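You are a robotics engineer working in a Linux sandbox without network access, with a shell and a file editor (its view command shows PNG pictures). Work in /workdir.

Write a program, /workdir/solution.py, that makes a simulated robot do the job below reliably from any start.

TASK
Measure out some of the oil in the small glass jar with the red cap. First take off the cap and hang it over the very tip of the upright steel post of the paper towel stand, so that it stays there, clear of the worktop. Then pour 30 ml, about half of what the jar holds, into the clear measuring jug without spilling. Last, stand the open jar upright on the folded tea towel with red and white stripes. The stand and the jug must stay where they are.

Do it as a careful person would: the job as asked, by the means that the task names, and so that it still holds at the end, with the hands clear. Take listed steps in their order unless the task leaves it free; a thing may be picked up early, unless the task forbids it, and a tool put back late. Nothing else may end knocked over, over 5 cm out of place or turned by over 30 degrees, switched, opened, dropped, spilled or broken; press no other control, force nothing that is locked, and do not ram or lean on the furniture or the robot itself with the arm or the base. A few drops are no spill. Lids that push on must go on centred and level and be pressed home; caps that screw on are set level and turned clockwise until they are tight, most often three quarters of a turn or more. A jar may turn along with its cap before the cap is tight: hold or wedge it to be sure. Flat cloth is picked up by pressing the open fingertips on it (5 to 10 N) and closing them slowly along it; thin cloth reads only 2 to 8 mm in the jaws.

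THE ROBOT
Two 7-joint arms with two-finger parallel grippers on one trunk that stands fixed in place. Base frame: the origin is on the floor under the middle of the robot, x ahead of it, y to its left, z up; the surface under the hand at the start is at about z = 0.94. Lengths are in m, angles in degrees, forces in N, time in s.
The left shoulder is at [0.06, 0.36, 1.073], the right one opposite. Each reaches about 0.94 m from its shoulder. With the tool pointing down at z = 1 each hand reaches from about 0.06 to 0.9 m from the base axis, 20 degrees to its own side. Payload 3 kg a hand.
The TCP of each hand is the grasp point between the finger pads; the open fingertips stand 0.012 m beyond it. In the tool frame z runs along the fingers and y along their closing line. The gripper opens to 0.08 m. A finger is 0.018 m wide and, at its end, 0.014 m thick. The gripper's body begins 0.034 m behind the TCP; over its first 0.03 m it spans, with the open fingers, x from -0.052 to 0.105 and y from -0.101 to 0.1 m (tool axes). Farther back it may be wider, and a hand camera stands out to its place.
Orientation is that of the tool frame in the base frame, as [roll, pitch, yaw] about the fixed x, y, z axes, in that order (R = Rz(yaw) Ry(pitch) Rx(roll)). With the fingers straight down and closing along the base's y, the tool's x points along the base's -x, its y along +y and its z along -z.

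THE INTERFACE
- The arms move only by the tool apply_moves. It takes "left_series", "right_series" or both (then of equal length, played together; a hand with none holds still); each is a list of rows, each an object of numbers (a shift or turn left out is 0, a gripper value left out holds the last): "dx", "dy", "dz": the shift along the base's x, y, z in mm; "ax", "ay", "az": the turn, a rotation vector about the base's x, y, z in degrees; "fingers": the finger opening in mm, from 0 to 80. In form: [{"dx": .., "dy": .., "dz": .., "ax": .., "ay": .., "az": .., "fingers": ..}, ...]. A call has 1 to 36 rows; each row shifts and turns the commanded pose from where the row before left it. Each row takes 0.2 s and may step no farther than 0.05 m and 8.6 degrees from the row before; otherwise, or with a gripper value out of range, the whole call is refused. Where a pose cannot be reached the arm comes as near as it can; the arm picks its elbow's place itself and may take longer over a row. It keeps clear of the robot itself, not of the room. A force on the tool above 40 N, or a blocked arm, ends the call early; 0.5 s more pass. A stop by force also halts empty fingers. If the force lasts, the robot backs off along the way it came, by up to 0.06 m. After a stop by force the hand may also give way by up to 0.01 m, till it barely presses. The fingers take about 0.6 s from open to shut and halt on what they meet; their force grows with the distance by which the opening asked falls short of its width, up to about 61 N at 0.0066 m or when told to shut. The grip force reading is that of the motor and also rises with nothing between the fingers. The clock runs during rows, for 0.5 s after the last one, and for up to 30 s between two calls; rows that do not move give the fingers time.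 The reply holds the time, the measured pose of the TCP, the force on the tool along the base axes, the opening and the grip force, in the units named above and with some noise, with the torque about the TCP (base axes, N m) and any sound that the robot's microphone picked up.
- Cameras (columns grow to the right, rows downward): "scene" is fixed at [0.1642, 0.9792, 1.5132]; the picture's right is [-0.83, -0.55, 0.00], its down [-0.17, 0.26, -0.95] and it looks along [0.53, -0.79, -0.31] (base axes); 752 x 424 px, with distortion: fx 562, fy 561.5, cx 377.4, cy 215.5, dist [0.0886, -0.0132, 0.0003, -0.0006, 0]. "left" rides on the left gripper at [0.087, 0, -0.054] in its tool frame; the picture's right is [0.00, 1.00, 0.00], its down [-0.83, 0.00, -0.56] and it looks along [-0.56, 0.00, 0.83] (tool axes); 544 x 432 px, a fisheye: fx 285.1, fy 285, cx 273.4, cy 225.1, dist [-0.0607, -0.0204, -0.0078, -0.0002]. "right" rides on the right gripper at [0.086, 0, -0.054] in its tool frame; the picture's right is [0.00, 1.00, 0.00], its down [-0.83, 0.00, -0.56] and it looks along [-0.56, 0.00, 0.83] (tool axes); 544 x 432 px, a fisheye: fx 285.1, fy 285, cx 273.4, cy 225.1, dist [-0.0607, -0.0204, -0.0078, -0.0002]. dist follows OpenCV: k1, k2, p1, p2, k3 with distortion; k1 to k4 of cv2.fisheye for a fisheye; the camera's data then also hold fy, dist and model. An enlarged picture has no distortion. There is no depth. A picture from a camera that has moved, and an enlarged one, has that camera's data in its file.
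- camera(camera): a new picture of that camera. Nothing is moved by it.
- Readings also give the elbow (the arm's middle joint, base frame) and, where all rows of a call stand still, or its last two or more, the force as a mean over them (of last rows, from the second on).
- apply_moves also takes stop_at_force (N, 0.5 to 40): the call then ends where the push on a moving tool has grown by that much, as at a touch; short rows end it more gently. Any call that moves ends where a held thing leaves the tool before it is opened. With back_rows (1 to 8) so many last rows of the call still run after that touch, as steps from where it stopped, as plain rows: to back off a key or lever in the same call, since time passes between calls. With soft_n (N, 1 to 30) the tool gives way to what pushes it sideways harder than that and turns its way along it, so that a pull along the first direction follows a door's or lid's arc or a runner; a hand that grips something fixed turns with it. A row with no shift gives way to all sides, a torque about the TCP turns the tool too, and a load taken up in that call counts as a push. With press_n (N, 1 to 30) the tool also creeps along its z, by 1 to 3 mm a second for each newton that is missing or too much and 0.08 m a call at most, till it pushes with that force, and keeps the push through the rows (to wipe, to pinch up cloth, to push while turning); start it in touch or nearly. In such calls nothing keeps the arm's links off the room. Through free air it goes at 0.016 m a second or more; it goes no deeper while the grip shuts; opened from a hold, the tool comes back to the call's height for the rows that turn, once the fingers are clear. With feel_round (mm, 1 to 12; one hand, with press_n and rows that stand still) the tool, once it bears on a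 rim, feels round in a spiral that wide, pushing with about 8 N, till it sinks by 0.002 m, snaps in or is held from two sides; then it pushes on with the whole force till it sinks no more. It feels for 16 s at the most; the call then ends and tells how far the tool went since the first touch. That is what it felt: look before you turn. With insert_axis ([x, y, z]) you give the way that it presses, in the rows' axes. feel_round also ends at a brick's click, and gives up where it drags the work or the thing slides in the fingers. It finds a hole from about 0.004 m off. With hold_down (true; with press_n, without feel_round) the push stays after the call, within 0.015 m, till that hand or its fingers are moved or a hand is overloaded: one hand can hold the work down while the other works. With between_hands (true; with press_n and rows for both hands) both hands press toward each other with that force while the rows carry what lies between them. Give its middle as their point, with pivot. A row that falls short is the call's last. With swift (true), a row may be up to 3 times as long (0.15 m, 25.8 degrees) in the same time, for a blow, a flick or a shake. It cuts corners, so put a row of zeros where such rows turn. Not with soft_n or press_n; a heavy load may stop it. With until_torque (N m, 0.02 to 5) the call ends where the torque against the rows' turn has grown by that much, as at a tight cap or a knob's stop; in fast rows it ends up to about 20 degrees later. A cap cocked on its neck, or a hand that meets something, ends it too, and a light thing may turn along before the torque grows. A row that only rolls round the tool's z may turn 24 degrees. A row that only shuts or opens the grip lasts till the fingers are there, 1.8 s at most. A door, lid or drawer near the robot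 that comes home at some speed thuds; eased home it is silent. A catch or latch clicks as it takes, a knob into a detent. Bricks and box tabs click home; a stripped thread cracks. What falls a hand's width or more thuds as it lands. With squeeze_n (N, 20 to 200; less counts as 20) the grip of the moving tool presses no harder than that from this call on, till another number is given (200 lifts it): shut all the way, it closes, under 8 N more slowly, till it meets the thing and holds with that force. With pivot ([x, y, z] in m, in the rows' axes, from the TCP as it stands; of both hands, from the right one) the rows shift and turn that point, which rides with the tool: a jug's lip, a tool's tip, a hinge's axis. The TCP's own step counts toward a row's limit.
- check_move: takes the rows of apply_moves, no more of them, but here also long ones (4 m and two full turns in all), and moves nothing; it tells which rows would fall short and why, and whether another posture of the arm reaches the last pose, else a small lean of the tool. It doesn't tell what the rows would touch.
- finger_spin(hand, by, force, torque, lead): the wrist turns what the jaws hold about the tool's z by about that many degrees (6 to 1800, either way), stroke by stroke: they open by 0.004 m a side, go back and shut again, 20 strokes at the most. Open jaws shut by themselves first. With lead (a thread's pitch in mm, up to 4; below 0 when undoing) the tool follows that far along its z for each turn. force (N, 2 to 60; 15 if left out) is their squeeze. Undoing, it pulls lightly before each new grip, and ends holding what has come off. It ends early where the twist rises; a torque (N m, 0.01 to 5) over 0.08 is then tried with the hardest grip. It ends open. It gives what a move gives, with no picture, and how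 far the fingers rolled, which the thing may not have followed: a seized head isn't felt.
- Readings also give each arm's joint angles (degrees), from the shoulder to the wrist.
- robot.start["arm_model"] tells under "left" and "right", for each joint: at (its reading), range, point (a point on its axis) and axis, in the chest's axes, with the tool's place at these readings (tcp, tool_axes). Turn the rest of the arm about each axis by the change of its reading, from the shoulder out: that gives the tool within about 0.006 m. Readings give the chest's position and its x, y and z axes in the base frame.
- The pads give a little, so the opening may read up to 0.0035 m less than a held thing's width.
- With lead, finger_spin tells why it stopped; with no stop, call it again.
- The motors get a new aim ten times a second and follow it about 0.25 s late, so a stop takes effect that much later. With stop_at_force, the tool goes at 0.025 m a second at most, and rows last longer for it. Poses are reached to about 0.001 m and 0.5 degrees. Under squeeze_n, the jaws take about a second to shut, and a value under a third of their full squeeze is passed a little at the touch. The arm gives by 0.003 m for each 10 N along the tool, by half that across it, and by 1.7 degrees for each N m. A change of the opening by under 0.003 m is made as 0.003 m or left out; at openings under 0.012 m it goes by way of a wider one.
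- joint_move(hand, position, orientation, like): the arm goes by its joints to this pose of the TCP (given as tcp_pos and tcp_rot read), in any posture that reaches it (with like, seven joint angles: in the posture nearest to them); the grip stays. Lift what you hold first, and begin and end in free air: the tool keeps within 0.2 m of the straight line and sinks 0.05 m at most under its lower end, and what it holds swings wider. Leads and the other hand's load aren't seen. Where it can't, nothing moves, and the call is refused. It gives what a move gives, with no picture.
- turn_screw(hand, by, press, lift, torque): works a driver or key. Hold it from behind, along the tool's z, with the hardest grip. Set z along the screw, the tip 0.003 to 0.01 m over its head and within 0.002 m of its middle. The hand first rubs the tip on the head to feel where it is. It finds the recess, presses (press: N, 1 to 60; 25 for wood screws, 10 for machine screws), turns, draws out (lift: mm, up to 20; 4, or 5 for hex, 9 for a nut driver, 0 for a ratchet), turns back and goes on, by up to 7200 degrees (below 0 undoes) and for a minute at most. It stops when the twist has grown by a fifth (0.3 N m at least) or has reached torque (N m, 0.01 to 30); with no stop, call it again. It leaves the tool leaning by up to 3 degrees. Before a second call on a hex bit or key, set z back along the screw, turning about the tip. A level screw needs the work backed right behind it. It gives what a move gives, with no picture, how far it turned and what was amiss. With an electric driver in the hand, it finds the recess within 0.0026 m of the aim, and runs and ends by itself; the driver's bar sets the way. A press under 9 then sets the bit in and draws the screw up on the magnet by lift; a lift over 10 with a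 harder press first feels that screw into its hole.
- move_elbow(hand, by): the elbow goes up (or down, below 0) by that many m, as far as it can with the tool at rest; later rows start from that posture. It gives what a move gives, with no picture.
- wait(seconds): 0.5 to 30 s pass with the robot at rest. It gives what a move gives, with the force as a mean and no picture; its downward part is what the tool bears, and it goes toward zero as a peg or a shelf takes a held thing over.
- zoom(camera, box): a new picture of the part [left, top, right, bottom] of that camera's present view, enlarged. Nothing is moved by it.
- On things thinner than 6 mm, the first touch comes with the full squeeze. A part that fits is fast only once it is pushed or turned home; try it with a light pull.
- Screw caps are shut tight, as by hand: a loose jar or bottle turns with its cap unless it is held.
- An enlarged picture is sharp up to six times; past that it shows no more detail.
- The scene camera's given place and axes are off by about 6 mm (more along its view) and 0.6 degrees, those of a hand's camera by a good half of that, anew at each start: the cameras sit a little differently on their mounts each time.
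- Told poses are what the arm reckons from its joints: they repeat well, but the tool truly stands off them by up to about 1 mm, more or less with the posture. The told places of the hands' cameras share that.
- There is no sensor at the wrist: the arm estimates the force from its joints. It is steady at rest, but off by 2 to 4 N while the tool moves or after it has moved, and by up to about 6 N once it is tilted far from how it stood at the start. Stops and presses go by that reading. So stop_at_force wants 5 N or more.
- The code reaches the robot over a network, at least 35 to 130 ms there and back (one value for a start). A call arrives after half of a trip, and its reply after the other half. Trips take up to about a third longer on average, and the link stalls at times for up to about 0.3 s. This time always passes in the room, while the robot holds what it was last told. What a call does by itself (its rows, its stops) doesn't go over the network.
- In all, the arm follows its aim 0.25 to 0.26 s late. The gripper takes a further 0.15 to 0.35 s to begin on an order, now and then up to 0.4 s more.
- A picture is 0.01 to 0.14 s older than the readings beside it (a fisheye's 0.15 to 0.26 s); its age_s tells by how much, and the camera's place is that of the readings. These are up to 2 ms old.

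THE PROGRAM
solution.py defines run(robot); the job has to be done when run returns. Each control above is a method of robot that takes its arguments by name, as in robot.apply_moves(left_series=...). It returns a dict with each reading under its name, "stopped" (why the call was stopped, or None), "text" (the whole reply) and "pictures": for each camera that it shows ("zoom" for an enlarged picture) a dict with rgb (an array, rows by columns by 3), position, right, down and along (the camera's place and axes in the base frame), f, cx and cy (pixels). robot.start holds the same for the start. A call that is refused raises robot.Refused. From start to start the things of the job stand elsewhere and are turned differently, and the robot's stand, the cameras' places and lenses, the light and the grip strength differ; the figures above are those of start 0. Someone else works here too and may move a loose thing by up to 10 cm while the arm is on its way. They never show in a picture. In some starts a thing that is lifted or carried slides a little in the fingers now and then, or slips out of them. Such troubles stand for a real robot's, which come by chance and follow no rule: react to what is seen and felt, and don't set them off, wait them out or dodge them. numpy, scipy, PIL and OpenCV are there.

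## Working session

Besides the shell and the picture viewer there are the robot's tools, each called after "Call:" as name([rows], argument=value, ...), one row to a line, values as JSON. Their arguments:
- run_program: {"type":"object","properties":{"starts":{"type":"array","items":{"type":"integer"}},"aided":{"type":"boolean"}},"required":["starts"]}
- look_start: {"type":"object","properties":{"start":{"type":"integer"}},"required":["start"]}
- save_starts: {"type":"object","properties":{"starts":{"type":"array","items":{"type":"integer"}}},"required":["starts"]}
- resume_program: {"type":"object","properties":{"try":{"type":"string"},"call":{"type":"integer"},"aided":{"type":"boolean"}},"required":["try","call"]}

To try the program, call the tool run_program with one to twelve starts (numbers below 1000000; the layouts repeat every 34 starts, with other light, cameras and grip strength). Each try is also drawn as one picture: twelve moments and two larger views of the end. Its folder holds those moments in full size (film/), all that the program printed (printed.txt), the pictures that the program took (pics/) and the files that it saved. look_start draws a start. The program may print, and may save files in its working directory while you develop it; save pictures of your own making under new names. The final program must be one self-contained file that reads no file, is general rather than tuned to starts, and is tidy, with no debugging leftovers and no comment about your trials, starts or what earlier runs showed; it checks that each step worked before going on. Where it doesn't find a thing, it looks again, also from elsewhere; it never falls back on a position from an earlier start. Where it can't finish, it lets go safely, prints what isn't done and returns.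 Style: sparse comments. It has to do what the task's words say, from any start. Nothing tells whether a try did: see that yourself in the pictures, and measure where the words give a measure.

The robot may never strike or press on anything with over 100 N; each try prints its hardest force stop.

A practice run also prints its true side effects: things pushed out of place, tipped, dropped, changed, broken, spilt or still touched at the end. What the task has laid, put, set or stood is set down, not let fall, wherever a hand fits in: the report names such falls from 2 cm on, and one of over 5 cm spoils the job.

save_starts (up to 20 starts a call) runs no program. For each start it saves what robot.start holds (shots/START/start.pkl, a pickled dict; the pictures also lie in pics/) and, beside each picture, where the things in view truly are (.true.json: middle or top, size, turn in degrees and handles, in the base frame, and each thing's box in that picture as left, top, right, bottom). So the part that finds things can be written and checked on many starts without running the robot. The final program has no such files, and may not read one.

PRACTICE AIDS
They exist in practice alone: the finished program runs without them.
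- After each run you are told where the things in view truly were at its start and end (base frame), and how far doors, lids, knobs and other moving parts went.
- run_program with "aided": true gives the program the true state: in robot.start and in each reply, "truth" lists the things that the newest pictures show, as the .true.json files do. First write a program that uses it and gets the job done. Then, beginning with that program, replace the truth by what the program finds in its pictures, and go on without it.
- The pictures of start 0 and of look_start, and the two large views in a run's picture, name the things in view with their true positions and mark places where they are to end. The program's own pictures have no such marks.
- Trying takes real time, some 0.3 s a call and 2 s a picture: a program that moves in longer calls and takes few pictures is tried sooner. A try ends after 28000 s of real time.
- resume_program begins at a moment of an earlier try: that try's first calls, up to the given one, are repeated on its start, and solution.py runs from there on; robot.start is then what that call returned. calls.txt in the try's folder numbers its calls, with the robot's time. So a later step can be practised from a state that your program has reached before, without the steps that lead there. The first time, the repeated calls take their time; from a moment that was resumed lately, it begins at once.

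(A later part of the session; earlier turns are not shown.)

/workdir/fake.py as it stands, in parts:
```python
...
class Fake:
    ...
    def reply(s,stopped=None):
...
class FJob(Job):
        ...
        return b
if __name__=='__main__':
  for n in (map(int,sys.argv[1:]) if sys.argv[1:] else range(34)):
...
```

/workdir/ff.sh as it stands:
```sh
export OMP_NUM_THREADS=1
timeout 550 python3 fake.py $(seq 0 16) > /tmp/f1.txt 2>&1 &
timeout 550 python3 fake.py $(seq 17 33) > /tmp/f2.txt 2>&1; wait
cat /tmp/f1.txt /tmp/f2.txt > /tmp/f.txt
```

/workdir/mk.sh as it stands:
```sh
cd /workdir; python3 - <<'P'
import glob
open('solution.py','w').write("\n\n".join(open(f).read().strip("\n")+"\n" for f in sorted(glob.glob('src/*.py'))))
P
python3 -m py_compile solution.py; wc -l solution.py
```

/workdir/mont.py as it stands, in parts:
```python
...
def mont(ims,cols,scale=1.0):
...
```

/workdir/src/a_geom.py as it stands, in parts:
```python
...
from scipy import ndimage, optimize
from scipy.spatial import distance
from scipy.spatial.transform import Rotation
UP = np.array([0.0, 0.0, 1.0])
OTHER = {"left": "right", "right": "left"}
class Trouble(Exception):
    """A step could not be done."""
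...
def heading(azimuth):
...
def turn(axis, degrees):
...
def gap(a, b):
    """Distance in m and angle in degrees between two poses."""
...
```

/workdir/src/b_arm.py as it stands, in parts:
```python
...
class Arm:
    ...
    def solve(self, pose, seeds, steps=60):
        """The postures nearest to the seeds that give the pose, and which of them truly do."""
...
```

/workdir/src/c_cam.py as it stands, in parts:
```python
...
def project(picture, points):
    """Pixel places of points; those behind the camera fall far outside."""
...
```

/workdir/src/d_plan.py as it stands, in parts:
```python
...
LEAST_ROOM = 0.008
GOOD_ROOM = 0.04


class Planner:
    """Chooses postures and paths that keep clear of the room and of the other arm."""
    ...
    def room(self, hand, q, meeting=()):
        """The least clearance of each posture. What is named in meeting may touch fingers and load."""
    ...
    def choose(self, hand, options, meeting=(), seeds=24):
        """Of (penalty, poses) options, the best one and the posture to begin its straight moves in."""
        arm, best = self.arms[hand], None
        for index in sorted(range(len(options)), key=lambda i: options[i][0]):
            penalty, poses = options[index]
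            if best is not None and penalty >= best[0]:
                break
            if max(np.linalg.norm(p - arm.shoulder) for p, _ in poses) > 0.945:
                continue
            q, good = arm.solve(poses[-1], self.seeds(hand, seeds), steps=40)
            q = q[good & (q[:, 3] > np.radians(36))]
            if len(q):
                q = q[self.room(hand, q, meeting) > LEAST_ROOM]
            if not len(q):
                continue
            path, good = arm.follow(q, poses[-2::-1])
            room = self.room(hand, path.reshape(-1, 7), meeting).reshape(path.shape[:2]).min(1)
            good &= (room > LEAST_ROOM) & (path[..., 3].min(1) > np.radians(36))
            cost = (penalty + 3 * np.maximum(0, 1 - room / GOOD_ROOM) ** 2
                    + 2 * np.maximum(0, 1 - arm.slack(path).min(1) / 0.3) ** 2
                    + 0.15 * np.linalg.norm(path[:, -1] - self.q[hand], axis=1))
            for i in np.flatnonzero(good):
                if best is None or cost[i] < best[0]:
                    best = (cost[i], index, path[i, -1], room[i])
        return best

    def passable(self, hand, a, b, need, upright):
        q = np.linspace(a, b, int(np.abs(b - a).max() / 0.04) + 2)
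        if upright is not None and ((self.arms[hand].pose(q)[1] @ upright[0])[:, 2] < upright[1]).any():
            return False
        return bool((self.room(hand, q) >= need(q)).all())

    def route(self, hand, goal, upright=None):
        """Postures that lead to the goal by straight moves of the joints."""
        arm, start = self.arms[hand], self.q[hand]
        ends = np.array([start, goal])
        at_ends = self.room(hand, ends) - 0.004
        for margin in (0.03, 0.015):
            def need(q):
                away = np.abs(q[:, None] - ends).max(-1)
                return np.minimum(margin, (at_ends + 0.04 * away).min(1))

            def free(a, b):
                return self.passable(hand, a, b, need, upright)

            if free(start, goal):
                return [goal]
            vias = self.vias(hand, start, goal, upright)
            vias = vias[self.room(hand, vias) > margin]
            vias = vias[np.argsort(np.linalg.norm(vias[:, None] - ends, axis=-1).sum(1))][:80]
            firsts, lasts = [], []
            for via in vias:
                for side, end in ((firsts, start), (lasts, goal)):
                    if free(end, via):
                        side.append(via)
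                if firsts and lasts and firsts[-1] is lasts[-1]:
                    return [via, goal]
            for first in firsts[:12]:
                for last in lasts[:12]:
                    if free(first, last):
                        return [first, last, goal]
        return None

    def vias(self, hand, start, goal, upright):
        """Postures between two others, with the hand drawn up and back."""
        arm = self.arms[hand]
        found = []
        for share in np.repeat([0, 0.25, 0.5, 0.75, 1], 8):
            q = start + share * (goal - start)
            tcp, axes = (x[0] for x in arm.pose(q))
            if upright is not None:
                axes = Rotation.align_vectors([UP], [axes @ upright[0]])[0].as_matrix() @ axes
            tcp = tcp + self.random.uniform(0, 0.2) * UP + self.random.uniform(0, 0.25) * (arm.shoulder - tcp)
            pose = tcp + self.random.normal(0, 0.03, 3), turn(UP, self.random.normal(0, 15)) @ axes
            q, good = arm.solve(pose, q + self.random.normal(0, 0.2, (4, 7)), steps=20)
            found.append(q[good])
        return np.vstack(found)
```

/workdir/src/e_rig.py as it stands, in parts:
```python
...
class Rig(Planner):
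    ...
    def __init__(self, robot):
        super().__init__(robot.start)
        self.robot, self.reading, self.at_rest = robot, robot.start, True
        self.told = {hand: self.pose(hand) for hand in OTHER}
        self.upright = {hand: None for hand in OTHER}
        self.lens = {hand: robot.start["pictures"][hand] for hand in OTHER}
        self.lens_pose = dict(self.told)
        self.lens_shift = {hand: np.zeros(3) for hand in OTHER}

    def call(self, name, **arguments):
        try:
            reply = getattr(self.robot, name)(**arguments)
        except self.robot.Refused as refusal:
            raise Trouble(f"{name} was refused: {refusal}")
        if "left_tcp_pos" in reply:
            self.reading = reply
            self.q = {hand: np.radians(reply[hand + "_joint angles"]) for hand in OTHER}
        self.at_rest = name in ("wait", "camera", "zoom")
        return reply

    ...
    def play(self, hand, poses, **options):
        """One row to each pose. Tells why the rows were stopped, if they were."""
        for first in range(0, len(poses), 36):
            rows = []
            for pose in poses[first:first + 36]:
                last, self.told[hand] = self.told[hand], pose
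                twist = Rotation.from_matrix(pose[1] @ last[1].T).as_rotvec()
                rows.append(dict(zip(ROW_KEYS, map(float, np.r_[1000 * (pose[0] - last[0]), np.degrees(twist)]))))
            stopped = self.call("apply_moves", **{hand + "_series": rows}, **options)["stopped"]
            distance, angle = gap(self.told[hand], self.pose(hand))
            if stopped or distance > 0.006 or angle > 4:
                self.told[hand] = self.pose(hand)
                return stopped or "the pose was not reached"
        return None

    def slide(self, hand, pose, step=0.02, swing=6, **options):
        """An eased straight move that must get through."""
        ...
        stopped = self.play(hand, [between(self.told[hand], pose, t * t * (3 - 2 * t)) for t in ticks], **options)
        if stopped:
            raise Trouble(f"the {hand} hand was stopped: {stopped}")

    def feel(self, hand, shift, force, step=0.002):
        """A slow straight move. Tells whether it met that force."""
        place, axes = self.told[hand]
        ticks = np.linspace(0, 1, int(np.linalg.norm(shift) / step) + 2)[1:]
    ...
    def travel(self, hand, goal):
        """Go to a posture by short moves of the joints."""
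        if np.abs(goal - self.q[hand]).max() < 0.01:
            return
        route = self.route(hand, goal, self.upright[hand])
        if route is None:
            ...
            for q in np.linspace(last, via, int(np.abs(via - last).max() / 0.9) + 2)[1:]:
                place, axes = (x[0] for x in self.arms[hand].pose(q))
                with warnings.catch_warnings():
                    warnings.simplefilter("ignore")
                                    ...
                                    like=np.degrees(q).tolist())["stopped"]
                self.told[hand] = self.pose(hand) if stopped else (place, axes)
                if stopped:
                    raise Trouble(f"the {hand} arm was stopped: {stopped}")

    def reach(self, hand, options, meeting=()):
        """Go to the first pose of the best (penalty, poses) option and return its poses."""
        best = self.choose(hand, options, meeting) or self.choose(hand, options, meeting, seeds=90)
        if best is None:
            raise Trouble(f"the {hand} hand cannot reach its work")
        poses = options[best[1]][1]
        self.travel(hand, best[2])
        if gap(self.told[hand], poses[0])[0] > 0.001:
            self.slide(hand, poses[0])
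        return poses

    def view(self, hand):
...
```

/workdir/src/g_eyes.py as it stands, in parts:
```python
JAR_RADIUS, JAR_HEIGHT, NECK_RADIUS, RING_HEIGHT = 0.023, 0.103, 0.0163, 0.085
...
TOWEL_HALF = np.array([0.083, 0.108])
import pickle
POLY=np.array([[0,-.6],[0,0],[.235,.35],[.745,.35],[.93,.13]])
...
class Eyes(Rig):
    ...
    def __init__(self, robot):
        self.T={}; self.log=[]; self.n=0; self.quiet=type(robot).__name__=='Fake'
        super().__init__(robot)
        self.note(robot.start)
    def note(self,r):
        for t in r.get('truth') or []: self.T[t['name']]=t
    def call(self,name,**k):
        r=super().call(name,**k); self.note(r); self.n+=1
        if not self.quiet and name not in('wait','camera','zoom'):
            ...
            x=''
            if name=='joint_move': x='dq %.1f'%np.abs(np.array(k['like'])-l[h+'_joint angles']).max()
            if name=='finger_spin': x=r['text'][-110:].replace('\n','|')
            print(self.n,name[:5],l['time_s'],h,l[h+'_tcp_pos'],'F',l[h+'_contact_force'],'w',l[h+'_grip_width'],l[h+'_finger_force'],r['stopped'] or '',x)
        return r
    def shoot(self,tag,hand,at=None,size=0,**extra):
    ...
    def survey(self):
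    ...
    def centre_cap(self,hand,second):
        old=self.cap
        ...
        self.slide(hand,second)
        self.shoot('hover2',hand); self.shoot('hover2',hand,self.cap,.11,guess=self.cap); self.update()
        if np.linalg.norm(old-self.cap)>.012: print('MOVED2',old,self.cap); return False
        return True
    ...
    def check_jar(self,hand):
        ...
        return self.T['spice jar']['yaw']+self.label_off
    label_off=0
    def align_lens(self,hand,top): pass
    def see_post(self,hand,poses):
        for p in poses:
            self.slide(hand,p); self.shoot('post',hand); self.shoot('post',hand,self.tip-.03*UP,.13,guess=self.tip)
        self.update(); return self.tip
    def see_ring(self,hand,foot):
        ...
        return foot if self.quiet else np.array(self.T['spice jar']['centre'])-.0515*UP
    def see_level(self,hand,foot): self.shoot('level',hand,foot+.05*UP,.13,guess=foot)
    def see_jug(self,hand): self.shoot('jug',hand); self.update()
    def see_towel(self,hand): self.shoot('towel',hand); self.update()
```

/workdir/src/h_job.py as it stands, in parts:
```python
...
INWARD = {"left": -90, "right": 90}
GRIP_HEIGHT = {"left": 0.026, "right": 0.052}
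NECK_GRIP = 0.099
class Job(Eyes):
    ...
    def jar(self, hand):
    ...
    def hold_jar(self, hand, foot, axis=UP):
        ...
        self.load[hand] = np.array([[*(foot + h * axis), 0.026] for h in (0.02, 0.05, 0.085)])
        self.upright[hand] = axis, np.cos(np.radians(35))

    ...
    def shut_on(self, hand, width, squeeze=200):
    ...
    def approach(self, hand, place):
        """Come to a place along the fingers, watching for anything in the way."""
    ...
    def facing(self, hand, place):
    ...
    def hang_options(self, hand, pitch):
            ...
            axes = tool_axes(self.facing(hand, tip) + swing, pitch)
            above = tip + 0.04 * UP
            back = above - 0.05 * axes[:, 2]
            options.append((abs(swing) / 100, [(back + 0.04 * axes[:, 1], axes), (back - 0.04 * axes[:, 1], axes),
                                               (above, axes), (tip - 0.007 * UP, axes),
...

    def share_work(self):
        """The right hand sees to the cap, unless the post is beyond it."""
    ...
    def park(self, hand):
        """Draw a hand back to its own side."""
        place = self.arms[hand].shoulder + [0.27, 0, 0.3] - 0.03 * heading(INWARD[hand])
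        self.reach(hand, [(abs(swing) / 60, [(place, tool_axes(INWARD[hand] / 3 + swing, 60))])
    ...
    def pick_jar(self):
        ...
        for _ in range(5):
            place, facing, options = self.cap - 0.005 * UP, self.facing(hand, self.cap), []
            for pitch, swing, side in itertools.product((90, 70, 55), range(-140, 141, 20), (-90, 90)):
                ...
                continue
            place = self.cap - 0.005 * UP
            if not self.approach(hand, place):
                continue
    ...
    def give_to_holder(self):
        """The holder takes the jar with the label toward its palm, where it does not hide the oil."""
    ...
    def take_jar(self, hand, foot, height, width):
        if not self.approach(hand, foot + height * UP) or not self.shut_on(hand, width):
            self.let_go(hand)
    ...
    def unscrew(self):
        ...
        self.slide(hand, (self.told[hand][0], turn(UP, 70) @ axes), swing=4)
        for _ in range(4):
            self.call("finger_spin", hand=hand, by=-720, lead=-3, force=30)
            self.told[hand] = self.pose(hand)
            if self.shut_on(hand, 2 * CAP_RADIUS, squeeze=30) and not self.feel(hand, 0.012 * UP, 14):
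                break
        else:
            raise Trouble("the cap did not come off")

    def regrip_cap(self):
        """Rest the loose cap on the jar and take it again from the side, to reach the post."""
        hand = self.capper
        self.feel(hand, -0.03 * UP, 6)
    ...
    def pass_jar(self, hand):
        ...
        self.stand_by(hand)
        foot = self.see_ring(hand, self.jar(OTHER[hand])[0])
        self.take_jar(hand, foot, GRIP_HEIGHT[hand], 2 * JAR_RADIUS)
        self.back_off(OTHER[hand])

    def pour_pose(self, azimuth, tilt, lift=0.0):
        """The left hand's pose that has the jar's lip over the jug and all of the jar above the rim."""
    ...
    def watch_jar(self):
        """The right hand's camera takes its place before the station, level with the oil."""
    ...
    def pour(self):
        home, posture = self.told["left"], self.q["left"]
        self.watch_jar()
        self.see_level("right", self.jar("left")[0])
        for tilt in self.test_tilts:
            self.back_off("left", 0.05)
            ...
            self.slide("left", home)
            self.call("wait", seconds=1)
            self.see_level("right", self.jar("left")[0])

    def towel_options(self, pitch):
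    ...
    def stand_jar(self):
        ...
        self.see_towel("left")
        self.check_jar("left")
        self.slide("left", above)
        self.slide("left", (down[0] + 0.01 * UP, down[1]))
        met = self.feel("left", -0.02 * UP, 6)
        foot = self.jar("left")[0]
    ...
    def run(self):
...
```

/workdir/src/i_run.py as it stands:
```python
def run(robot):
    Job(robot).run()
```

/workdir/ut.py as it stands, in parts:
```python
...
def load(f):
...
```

View /workdir/runs/009_start1/film.png

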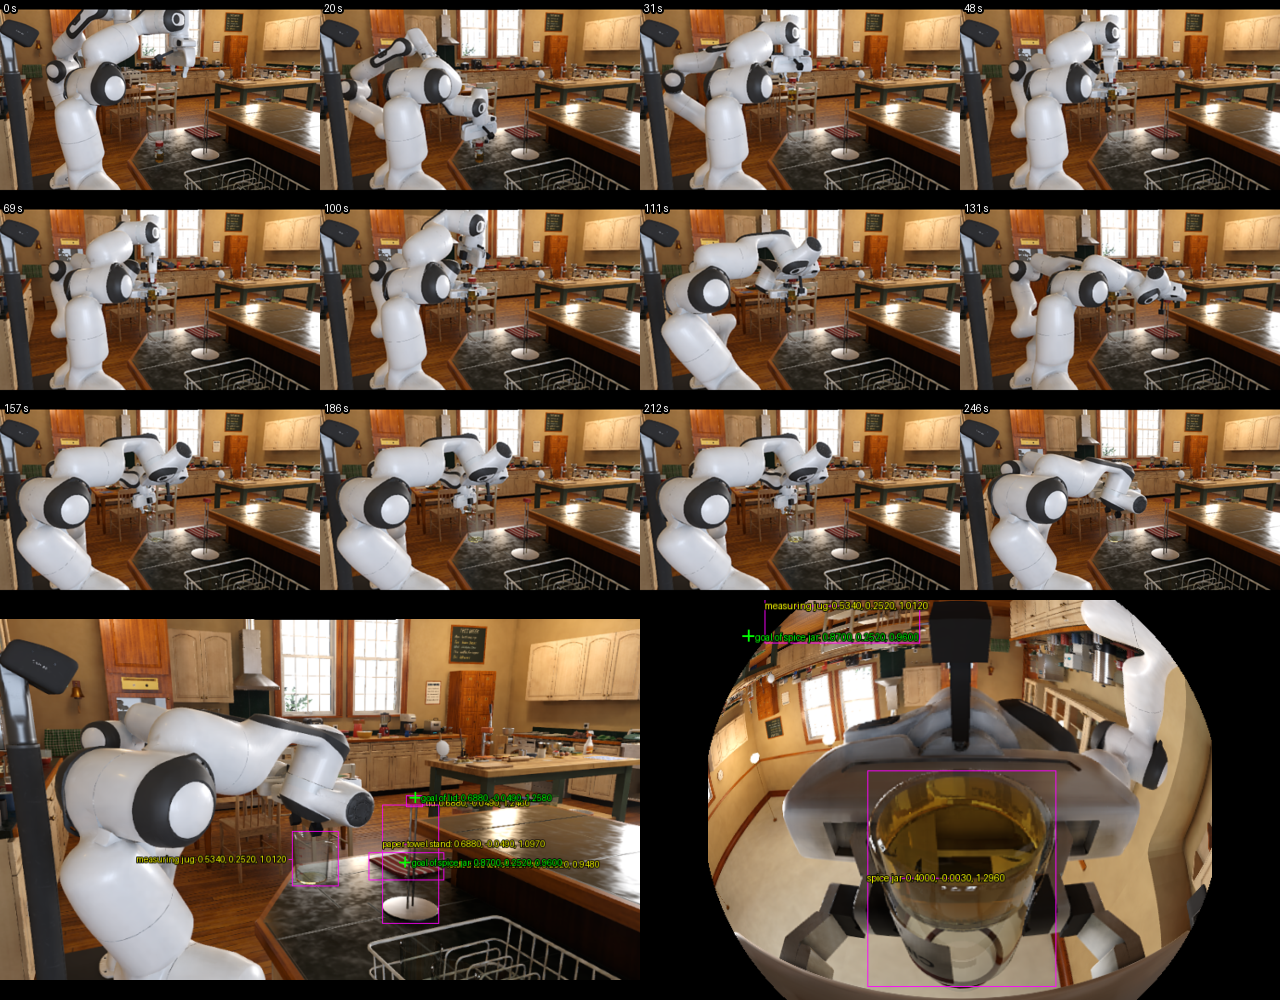

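```bash
cd /workdir; cat > lg.py <<'E'
exec(open('ut.py').read())
def logs(pat):
    for f in sorted(glob.glob(f'runs/{pat}/log.pkl')):
        for e in pickle.load(open(f,'rb')):
            e['run']=f.split('/')[1]; yield e
def sheet(es,cols=5,scale=.7,out='v/a.jpg',draw=None):
    ims=[]
    for e in es:
        im=np.ascontiguousarray((e['im'] if 'im' in e else e['pic']['rgb'])[::-1,::-1,::-1]); 
        cv2.putText(im,'%s %s %s %s'%(e['run'].replace('start',''),e['n'],e['tag'],e.get('note','')),(3,20),0,.7,(0,255,255),2); ims.append(im)
    cv2.imwrite(out,mont(ims,cols,scale),[1,90])
if __name__=='__main__':
    tags=sys.argv[2].split(',') if sys.argv[2:] else None
    sheet([e for e in logs(sys.argv[1]) if not tags or e['tag'] in tags or str(e['n']) in tags],int(sys.argv[3]) if sys.argv[3:] else 5,float(sys.argv[4]) if sys.argv[4:] else .7)
E
python3 lg.py 009* 10,14,22,23,30,40,55,66,70,71,77,82,97,112,127,131,87,65 6 .6
```

```text
(no output)
```

View /workdir/v/a.jpg

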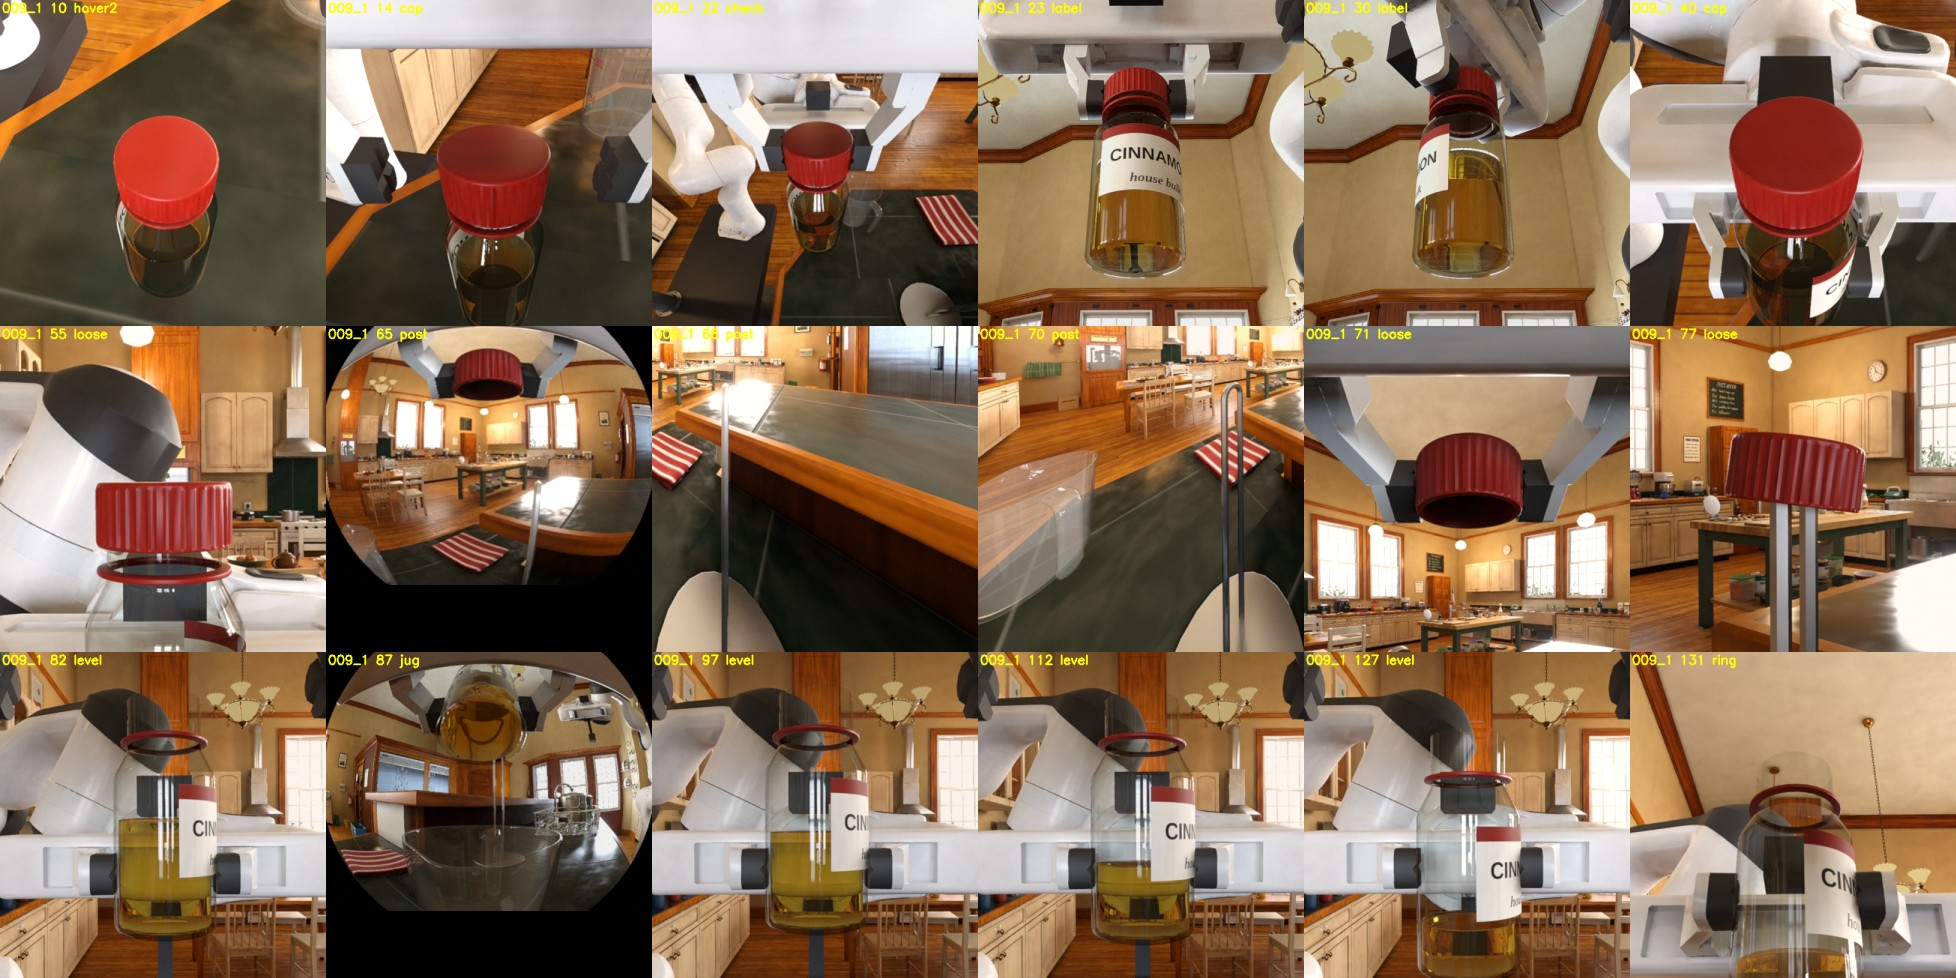

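```bash
cd /workdir; python3 - <<'E'
exec(open('lg.py').read().split("if __name__")[0])
for e in logs('009*'):
    if 'guess' in e:
        p=e['pic']; print(e['n'],e['tag'],p['rgb'].shape,round(p['f']),p['cx'],p['cy'],project(p,e['guess']))
E
cat runs/009_start1/calls.txt | sed -n 60,70p; cat runs/009_start1/pics/082_right.json; echo; cat runs/009_start1/pics/083_zoom.json
cat > /tmp/x.py <<'E'
exec(open('fake.py').read().split("if __name__")[0])
r=Fake(1); j=FJob(r); j.trace=[]; j.test_tilts=(85,)
jm=r.joint_move
def f(hand,position,orientation,like):
    print(hand,np.round(position,3),np.round(like)); return jm(hand,position,orientation,like)
r.joint_move=f
j.survey(); j.share_work(); j.park(j.holder); j.pick_jar(); j.give_to_holder()
print(np.degrees(j.arms['left'].limits))
E
python3 /tmp/x.py
```

```text
6 hover1 (544, 544, 3) 666 268.6 267.5 [272.5632 273.5667]
10 hover2 (544, 544, 3) 666 265.5 267.5 [267.783  276.9717]
14 cap (544, 544, 3) 422 261.1 68.9 [263.3854 274.3475]
22 check (544, 544, 3) 267 266.8 172.3 [268.1069 150.1861]
23 label (544, 544, 3) 667 273.0 287.0 [269.282  107.9364]
29 check (544, 544, 3) 267 270.0 173.7 [270.9306 149.14  ]
30 label (544, 544, 3) 671 271.5 287.0 [267.7601 106.8763]
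40 cap (544, 544, 3) 692 266.9 176.9 [268.713  296.2291]
55 loose (544, 544, 3) 852 269.9 273.8 [267.7542 330.1751]
66 post (544, 544, 3) 229 491.4 491.4 [424.1137 444.4804]
70 post (544, 544, 3) 230 49.8 493.8 [118.793  446.8289]
71 loose (544, 544, 3) 400 267.2 86.3 [268.4679 289.6037]
77 loose (544, 544, 3) 843 266.3 286.0 [271.5107 330.854 ]
82 level (544, 544, 3) 612 270.1 232.6 [269.1708  83.3227]
97 level (544, 544, 3) 612 270.1 232.6 [269.7123  84.042 ]
112 level (544, 544, 3) 612 270.1 231.3 [270.7891  83.1038]
127 level (544, 544, 3) 612 270.1 231.3 [270.4299  83.103 ]
131 ring (544, 544, 3) 764 269.9 330.0 [269.067   -1.0394]
60 115.6 s apply_moves
61 117.4 s joint_move
62 118.8 s joint_move
63 119.5 s apply_moves
64 120.6 s wait
65 120.7 s camera
66 120.7 s zoom
67 122.7 s apply_moves
68 123.7 s wait
69 123.8 s camera
70 123.8 s zoom
{"position": [0.5604, -0.1085, 1.2832], "right": [-0.6617, 0.7498, -0.0026], "down": [0.0071, 0.0097, 0.9999], "along": [0.7497, 0.6616, -0.0117], "f": 285.1, "cx": 273.4, "cy": 225.1, "fy": 285.0, "dist": [-0.0607, -0.0204, -0.0078, -0.0002], "model": "fisheye", "age_s": 0.194}
{"position": [0.5604, -0.1085, 1.2832], "right": [-0.6617, 0.7498, -0.0026], "down": [0.0071, 0.0097, 0.9999], "along": [0.7498, 0.6616, -0.0117], "f": 229.2, "cx": 491.4, "cy": 491.4, "age_s": 0.2}left [0.313 0.281 1.464] [ 35. -44.  -7. 100.  -7. 107.  16.]
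left [0.33  0.39  1.373] [ 41. -69. -21. 127. -18.  88.  -7.]
right [ 0.429 -0.02   1.116] [ 15. -11.  26. 123.   5.  67.  26.]
right [ 0.4   -0.     1.366] [ 23.  -5.  22.  80.   2. 105. -45.]
left [0.387 0.247 1.356] [ 66. -75. -37. 141.  -0.  54. -39.]
left [0.4   0.12  1.291] [ 92. -81. -54. 155.  18.  19. -70.]
[[-164.  -99. -164.    6. -164.  -33. -209.]
 [ 164.   99.  164.  174.  164.  179.  119.]]
```

```bash
cd /workdir; python3 - <<'E'
s=open('/workdir/src/d_plan.py').read()
i=s.index('    def passable'); j=s.index('    def vias')
s=s[:i]+'''    def route(self, hand, goal, upright=None):
        """Postures that lead to the goal by straight moves of the joints, with a load's axis kept upright."""
        ends = np.array([self.q[hand], goal])
        at_ends = self.room(hand, ends) - 0.004

        def free(a, b, margin):
            q = np.linspace(a, b, int(np.abs(b - a).max() / 0.04) + 2)
            if upright is not None and (self.arms[hand].pose(q)[1] @ upright)[:, 2].min() < LEAST_UPRIGHT:
                return False
            need = (at_ends + 0.04 * np.abs(q[:, None] - ends).max(-1)).min(1)
            return (self.room(hand, q) >= np.minimum(margin, need)).all()

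        for margin, count in ((0.04, 0), (0.04, 8), (0.025, 20), (0.012, 40)):
            vias = self.vias(hand, ends, upright, count)
            nodes = np.vstack([ends, vias[self.room(hand, vias) > margin]]) if len(vias) else ends
            lengths, checked = distance.cdist(nodes, nodes) + 0.5, set()
            while len(checked) < 300:
                before = csgraph.dijkstra(lengths, indices=0, return_predecessors=True)[1]
                if before[1] < 0:
                    break
                path = [1]
                while path[0]:
                    path.insert(0, before[path[0]])
                for edge in set(zip(path, path[1:])) - checked:
                    checked.add(edge)
                    if not free(*nodes[list(edge)], margin):
                        lengths[edge] = 0
                        break
                else:
                    return list(nodes[path[1:]])
        return None

    def vias(self, hand, ends, upright, count):
        """Postures between two others, with the hand drawn up and back."""
        arm, found = self.arms[hand], [np.zeros((0, 7))]
        for q in np.repeat(np.linspace(*ends, 5), count, axis=0):
            tcp, axes = (x[0] for x in arm.pose(q))
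            if upright is not None:
                axes = Rotation.align_vectors([UP], [axes @ upright])[0].as_matrix() @ axes
            up, back, inward = self.random.uniform(0, 1, 3) ** 2
            tcp = tcp + 0.2 * up * UP - 0.1 * back * axes[:, 2] + 0.25 * inward * (arm.shoulder - tcp)
            pose = tcp + self.random.normal(0, 0.02, 3), turn(UP, self.random.normal(0, 12)) @ axes
            q, good = arm.solve(pose, q + self.random.normal(0, 0.15, (2, 7)), steps=20)
            found.append(q[good][:1])
        return np.vstack(found)
'''
s=s.replace("GOOD_ROOM = 0.04\n","GOOD_ROOM = 0.04\nLEAST_UPRIGHT = np.cos(np.radians(35))\nELBOW_UP = np.radians([15, -15, 0])\n")
s=s.replace('''                    + 0.15 * np.linalg.norm(path[:, -1] - self.q[hand], axis=1))''','''                    + 0.15 * np.linalg.norm(path[:, -1] - self.q[hand], axis=1)
                    + 0.25 * np.square(path[:, -1, :3] - ELBOW_UP).sum(1))''')
open('/workdir/src/d_plan.py','w').write(s)

s=open('/workdir/src/a_geom.py').read()
s=s.replace("from scipy.spatial import distance","from scipy.sparse import csgraph\nfrom scipy.spatial import distance")
open('/workdir/src/a_geom.py','w').write(s)

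s=open('/workdir/src/e_rig.py').read()
s=s.replace('''            self.q = {hand: np.radians(reply[hand + "_joint angles"]) for hand in OTHER}
''','''            for hand in OTHER:
                self.q[hand] = np.radians(reply[hand + "_joint angles"])
                self.missed[hand] = gap(self.told[hand], self.pose(hand))
                if self.missed[hand][0] > 0.0014 or self.missed[hand][1] > 1:
                    self.told[hand] = self.pose(hand)
''')
s=s.replace('''        self.upright = {hand: None''','''        self.missed = {}
        self.upright = {hand: None''')
s=s.replace('''            distance, angle = gap(self.told[hand], self.pose(hand))
            if stopped or distance > 0.006 or angle > 4:
                self.told[hand] = self.pose(hand)
''','''            if stopped or self.missed[hand][0] > 0.008 or self.missed[hand][1] > 5:
                self.told[hand] = self.pose(hand)
''')
s=s.replace('''                place, axes = (x[0] for x in self.arms[hand].pose(q))
''','''                place, axes = self.told[hand] = tuple(x[0] for x in self.arms[hand].pose(q))
''')
s=s.replace('''                self.told[hand] = self.pose(hand) if stopped else (place, axes)
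                if stopped:
                    raise Trouble(f"the {hand} arm was stopped: {stopped}")
''','''                if stopped:
                    raise Trouble(f"the {hand} arm was stopped: {stopped}")
                if np.abs(self.q[hand] - q).max() > 0.2:
                    return False
        return True
''').replace('''        if np.abs(goal - self.q[hand]).max() < 0.01:
            return
''','''        if np.abs(goal - self.q[hand]).max() < 0.03:
            return True
''').replace('"""Go to a posture by short moves of the joints."""','"""Go to a posture by short moves of the joints. False if the arm took another on the way."""')
s=s.replace('''        best = self.choose(hand, options, meeting) or self.choose(hand, options, meeting, seeds=90)
        if best is None:
            raise Trouble(f"the {hand} hand cannot reach its work")
        poses = options[best[1]][1]
        self.travel(hand, best[2])
        if gap(self.told[hand], poses[0])[0] > 0.001:
            self.slide(hand, poses[0])
        return poses
''','''        for _ in range(4):
            best = self.choose(hand, options, meeting) or self.choose(hand, options, meeting, seeds=90)
            if best is None:
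                break
            if self.travel(hand, best[2]):
                poses = options[best[1]][1]
                if gap(self.told[hand], poses[0]) > (0.001, 0):
                    self.slide(hand, poses[0])
                return poses
        raise Trouble(f"the {hand} hand cannot reach its work")
''').replace("gap(self.told[hand], poses[0]) > (0.001, 0)","np.any(np.array(gap(self.told[hand], poses[0])) > (0.001, 0.5))")
open('/workdir/src/e_rig.py','w').write(s)

s=open('/workdir/src/h_job.py').read()
s=s.replace('GRIP_HEIGHT = {"left": 0.026, "right": 0.052}','GRIP_HEIGHT = {"left": 0.043, "right": 0.022}')
s=s.replace("self.upright[hand] = axis, np.cos(np.radians(35))","self.upright[hand] = axis")
s=s.replace("[0.27, 0, 0.3] - 0.03 * heading(INWARD[hand])","[0.36, 0, 0.3] - 0.03 * heading(INWARD[hand])")
s=s.replace('''        foot = self.see_ring(hand, self.jar(OTHER[hand])[0])
        self.take_jar(hand, foot, GRIP_HEIGHT[hand], 2 * JAR_RADIUS)
''','''        foot = self.see_ring(hand, self.jar(OTHER[hand])[0])
        taken = self.told[OTHER[hand]][0][2] - foot[2]
        free = [h for h in np.arange(0.016, 0.067, 0.001) if abs(h - taken) > 0.0235]
        self.take_jar(hand, foot, min(free, key=lambda h: abs(h - GRIP_HEIGHT[hand])), 2 * JAR_RADIUS)
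''')
s=s.replace('''        if not self.approach(hand, foot + height * UP) or not self.shut_on(hand, width):''','''        place = foot + height * UP + 0.002 * self.told[hand][1][:, 2]
        if not self.approach(hand, place) or not self.shut_on(hand, width):''')
s=s.replace('''            back = above - 0.05 * axes[:, 2]
            options.append((abs(swing) / 100, [(back + 0.04 * axes[:, 1], axes), (back - 0.04 * axes[:, 1], axes),''','''            back = tip + 0.03 * UP - 0.055 * heading(self.facing(hand, tip) + swing)
            options.append((abs(swing) / 100, [(back + 0.03 * axes[:, 1], axes), (back - 0.03 * axes[:, 1], axes),''').replace("above = tip + 0.04 * UP","above = tip + 0.025 * UP")
s=s.replace('''            place, facing, options = self.cap - 0.005 * UP,''','''            place, facing, options = self.cap - 0.008 * UP,''').replace('''            place = self.cap - 0.005 * UP
''','''            place = self.cap - 0.008 * UP
''')
s=s.replace('''            self.call("wait", seconds=1)
            self.see_level("right", self.jar("left")[0])
''','''            self.call("wait", seconds=1)
            self.hold_jar("left", self.see_level("right", self.jar("left")[0]))
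''').replace('''        self.watch_jar()
        self.see_level("right", self.jar("left")[0])
''','''        self.watch_jar()
        self.hold_jar("left", self.see_level("right", self.jar("left")[0]))
''').replace('home, posture = self.told["left"], self.q["left"]','home = self.told["left"]')
s=s.replace('''        self.check_jar("left")
        self.slide("left", above)''','''        self.check_jar("left")
        self.slide("left", above)
        self.check_jar("left")''').replace('''        self.slide("left", (down[0] + 0.01 * UP, down[1]))
        met = self.feel("left", -0.02 * UP, 6)''','''        met = self.feel("left", -0.04 * UP, 6)''')
open('/workdir/src/h_job.py','w').write(s)

s=open('/workdir/src/g_eyes.py').read()
s=s.replace("label_off=0","label_off=-90")
s=s.replace("    def see_level(self,hand,foot): self.shoot('level',hand,foot+.05*UP,.13,guess=foot)","""    def see_level(self,hand,foot):
        self.shoot('level',hand,foot+.047*UP,.125,guess=foot)
        return foot if self.quiet else np.array(self.T['spice jar']['centre'])-.0515*UP""")
s=s.replace("self.slide(hand,p); self.shoot('post',hand); self.shoot('post',hand,self.tip-.03*UP,.13,guess=self.tip)","self.slide(hand,p); self.shoot('post',hand,self.tip-.02*UP,.09,guess=self.tip)")
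s=s.replace("self.shoot('hover2',hand); ","")
s=s.replace("r=super().call(name,**k); self.note(r); self.n+=1","t0=time.time(); r=super().call(name,**k); self.note(r); self.n+=1; dt=time.time()-t0; self.wall[name]=self.wall.get(name,0)+dt")
s=s.replace("self.T={}; self.log=[]","self.wall={}; self.T={}; self.log=[]").replace("import pickle","import pickle,time")
s=s.replace("""x='dq %.1f'%np.abs(np.array(k['like'])-l[h+'_joint angles']).max()""","""x='dq %.1f'%np.abs(np.array(k['like'])-l[h+'_joint angles']).max()+str(np.round(k['like']).astype(int))""")
s=s.replace("print(self.n,name[:5],l['time_s'],","print(self.n,name[:5],l['time_s'],'(%.0f)'%dt,")
s=s.replace("""        self.note(robot.start)
""","""        self.note(robot.start)
        k=int(robot.start['left_tcp_pos'][0]*1e4)
        self.test_tilts=(80+k%4,84+(k//4)%4); print('tilts',self.test_tilts) if not self.quiet else 0
""")
open('/workdir/src/g_eyes.py','w').write(s)
open('/workdir/src/i_run.py','w').write('''def run(robot):
    job = Job(robot)
    try:
        job.run()
    except Trouble as trouble:
        print("TROUBLE", trouble)
    print({k: round(v) for k, v in job.wall.items()})
''')
E
sh ff.sh; grep -v " ok" /tmp/f.txt; awk '{printf "%s %s %s %s %s| ",$1,$2,$4,$5,$7}' /tmp/f.txt; sh mk.sh
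```

```text
0 right 121 153s 6| 1 right 115 146s 6| 2 right 119 151s 6| 3 right 123 159s 8| 4 right 124 160s 12| 5 right 124 156s 6| 6 left 136 180s 9| 7 right 121 154s 7| 8 right 122 157s 10| 9 right 122 156s 13| 10 right 119 147s 6| 11 right 118 149s 6| 12 right 121 155s 6| 13 right 125 160s 15| 14 right 121 155s 8| 15 right 113 141s 6| 16 right 122 155s 7| 17 right 122 157s 6| 18 right 124 160s 17| 19 left 135 178s 10| 20 right 116 151s 6| 21 right 120 153s 6| 22 right 122 158s 6| 23 right 123 159s 6| 24 right 121 153s 7| 25 right 121 154s 8| 26 right 122 156s 6| 27 right 125 161s 6| 28 right 123 157s 6| 29 right 115 148s 11| 30 right 120 151s 13| 31 right 124 162s 15| 32 right 124 161s 7| 33 right 122 155s 13| 908 solution.py
```

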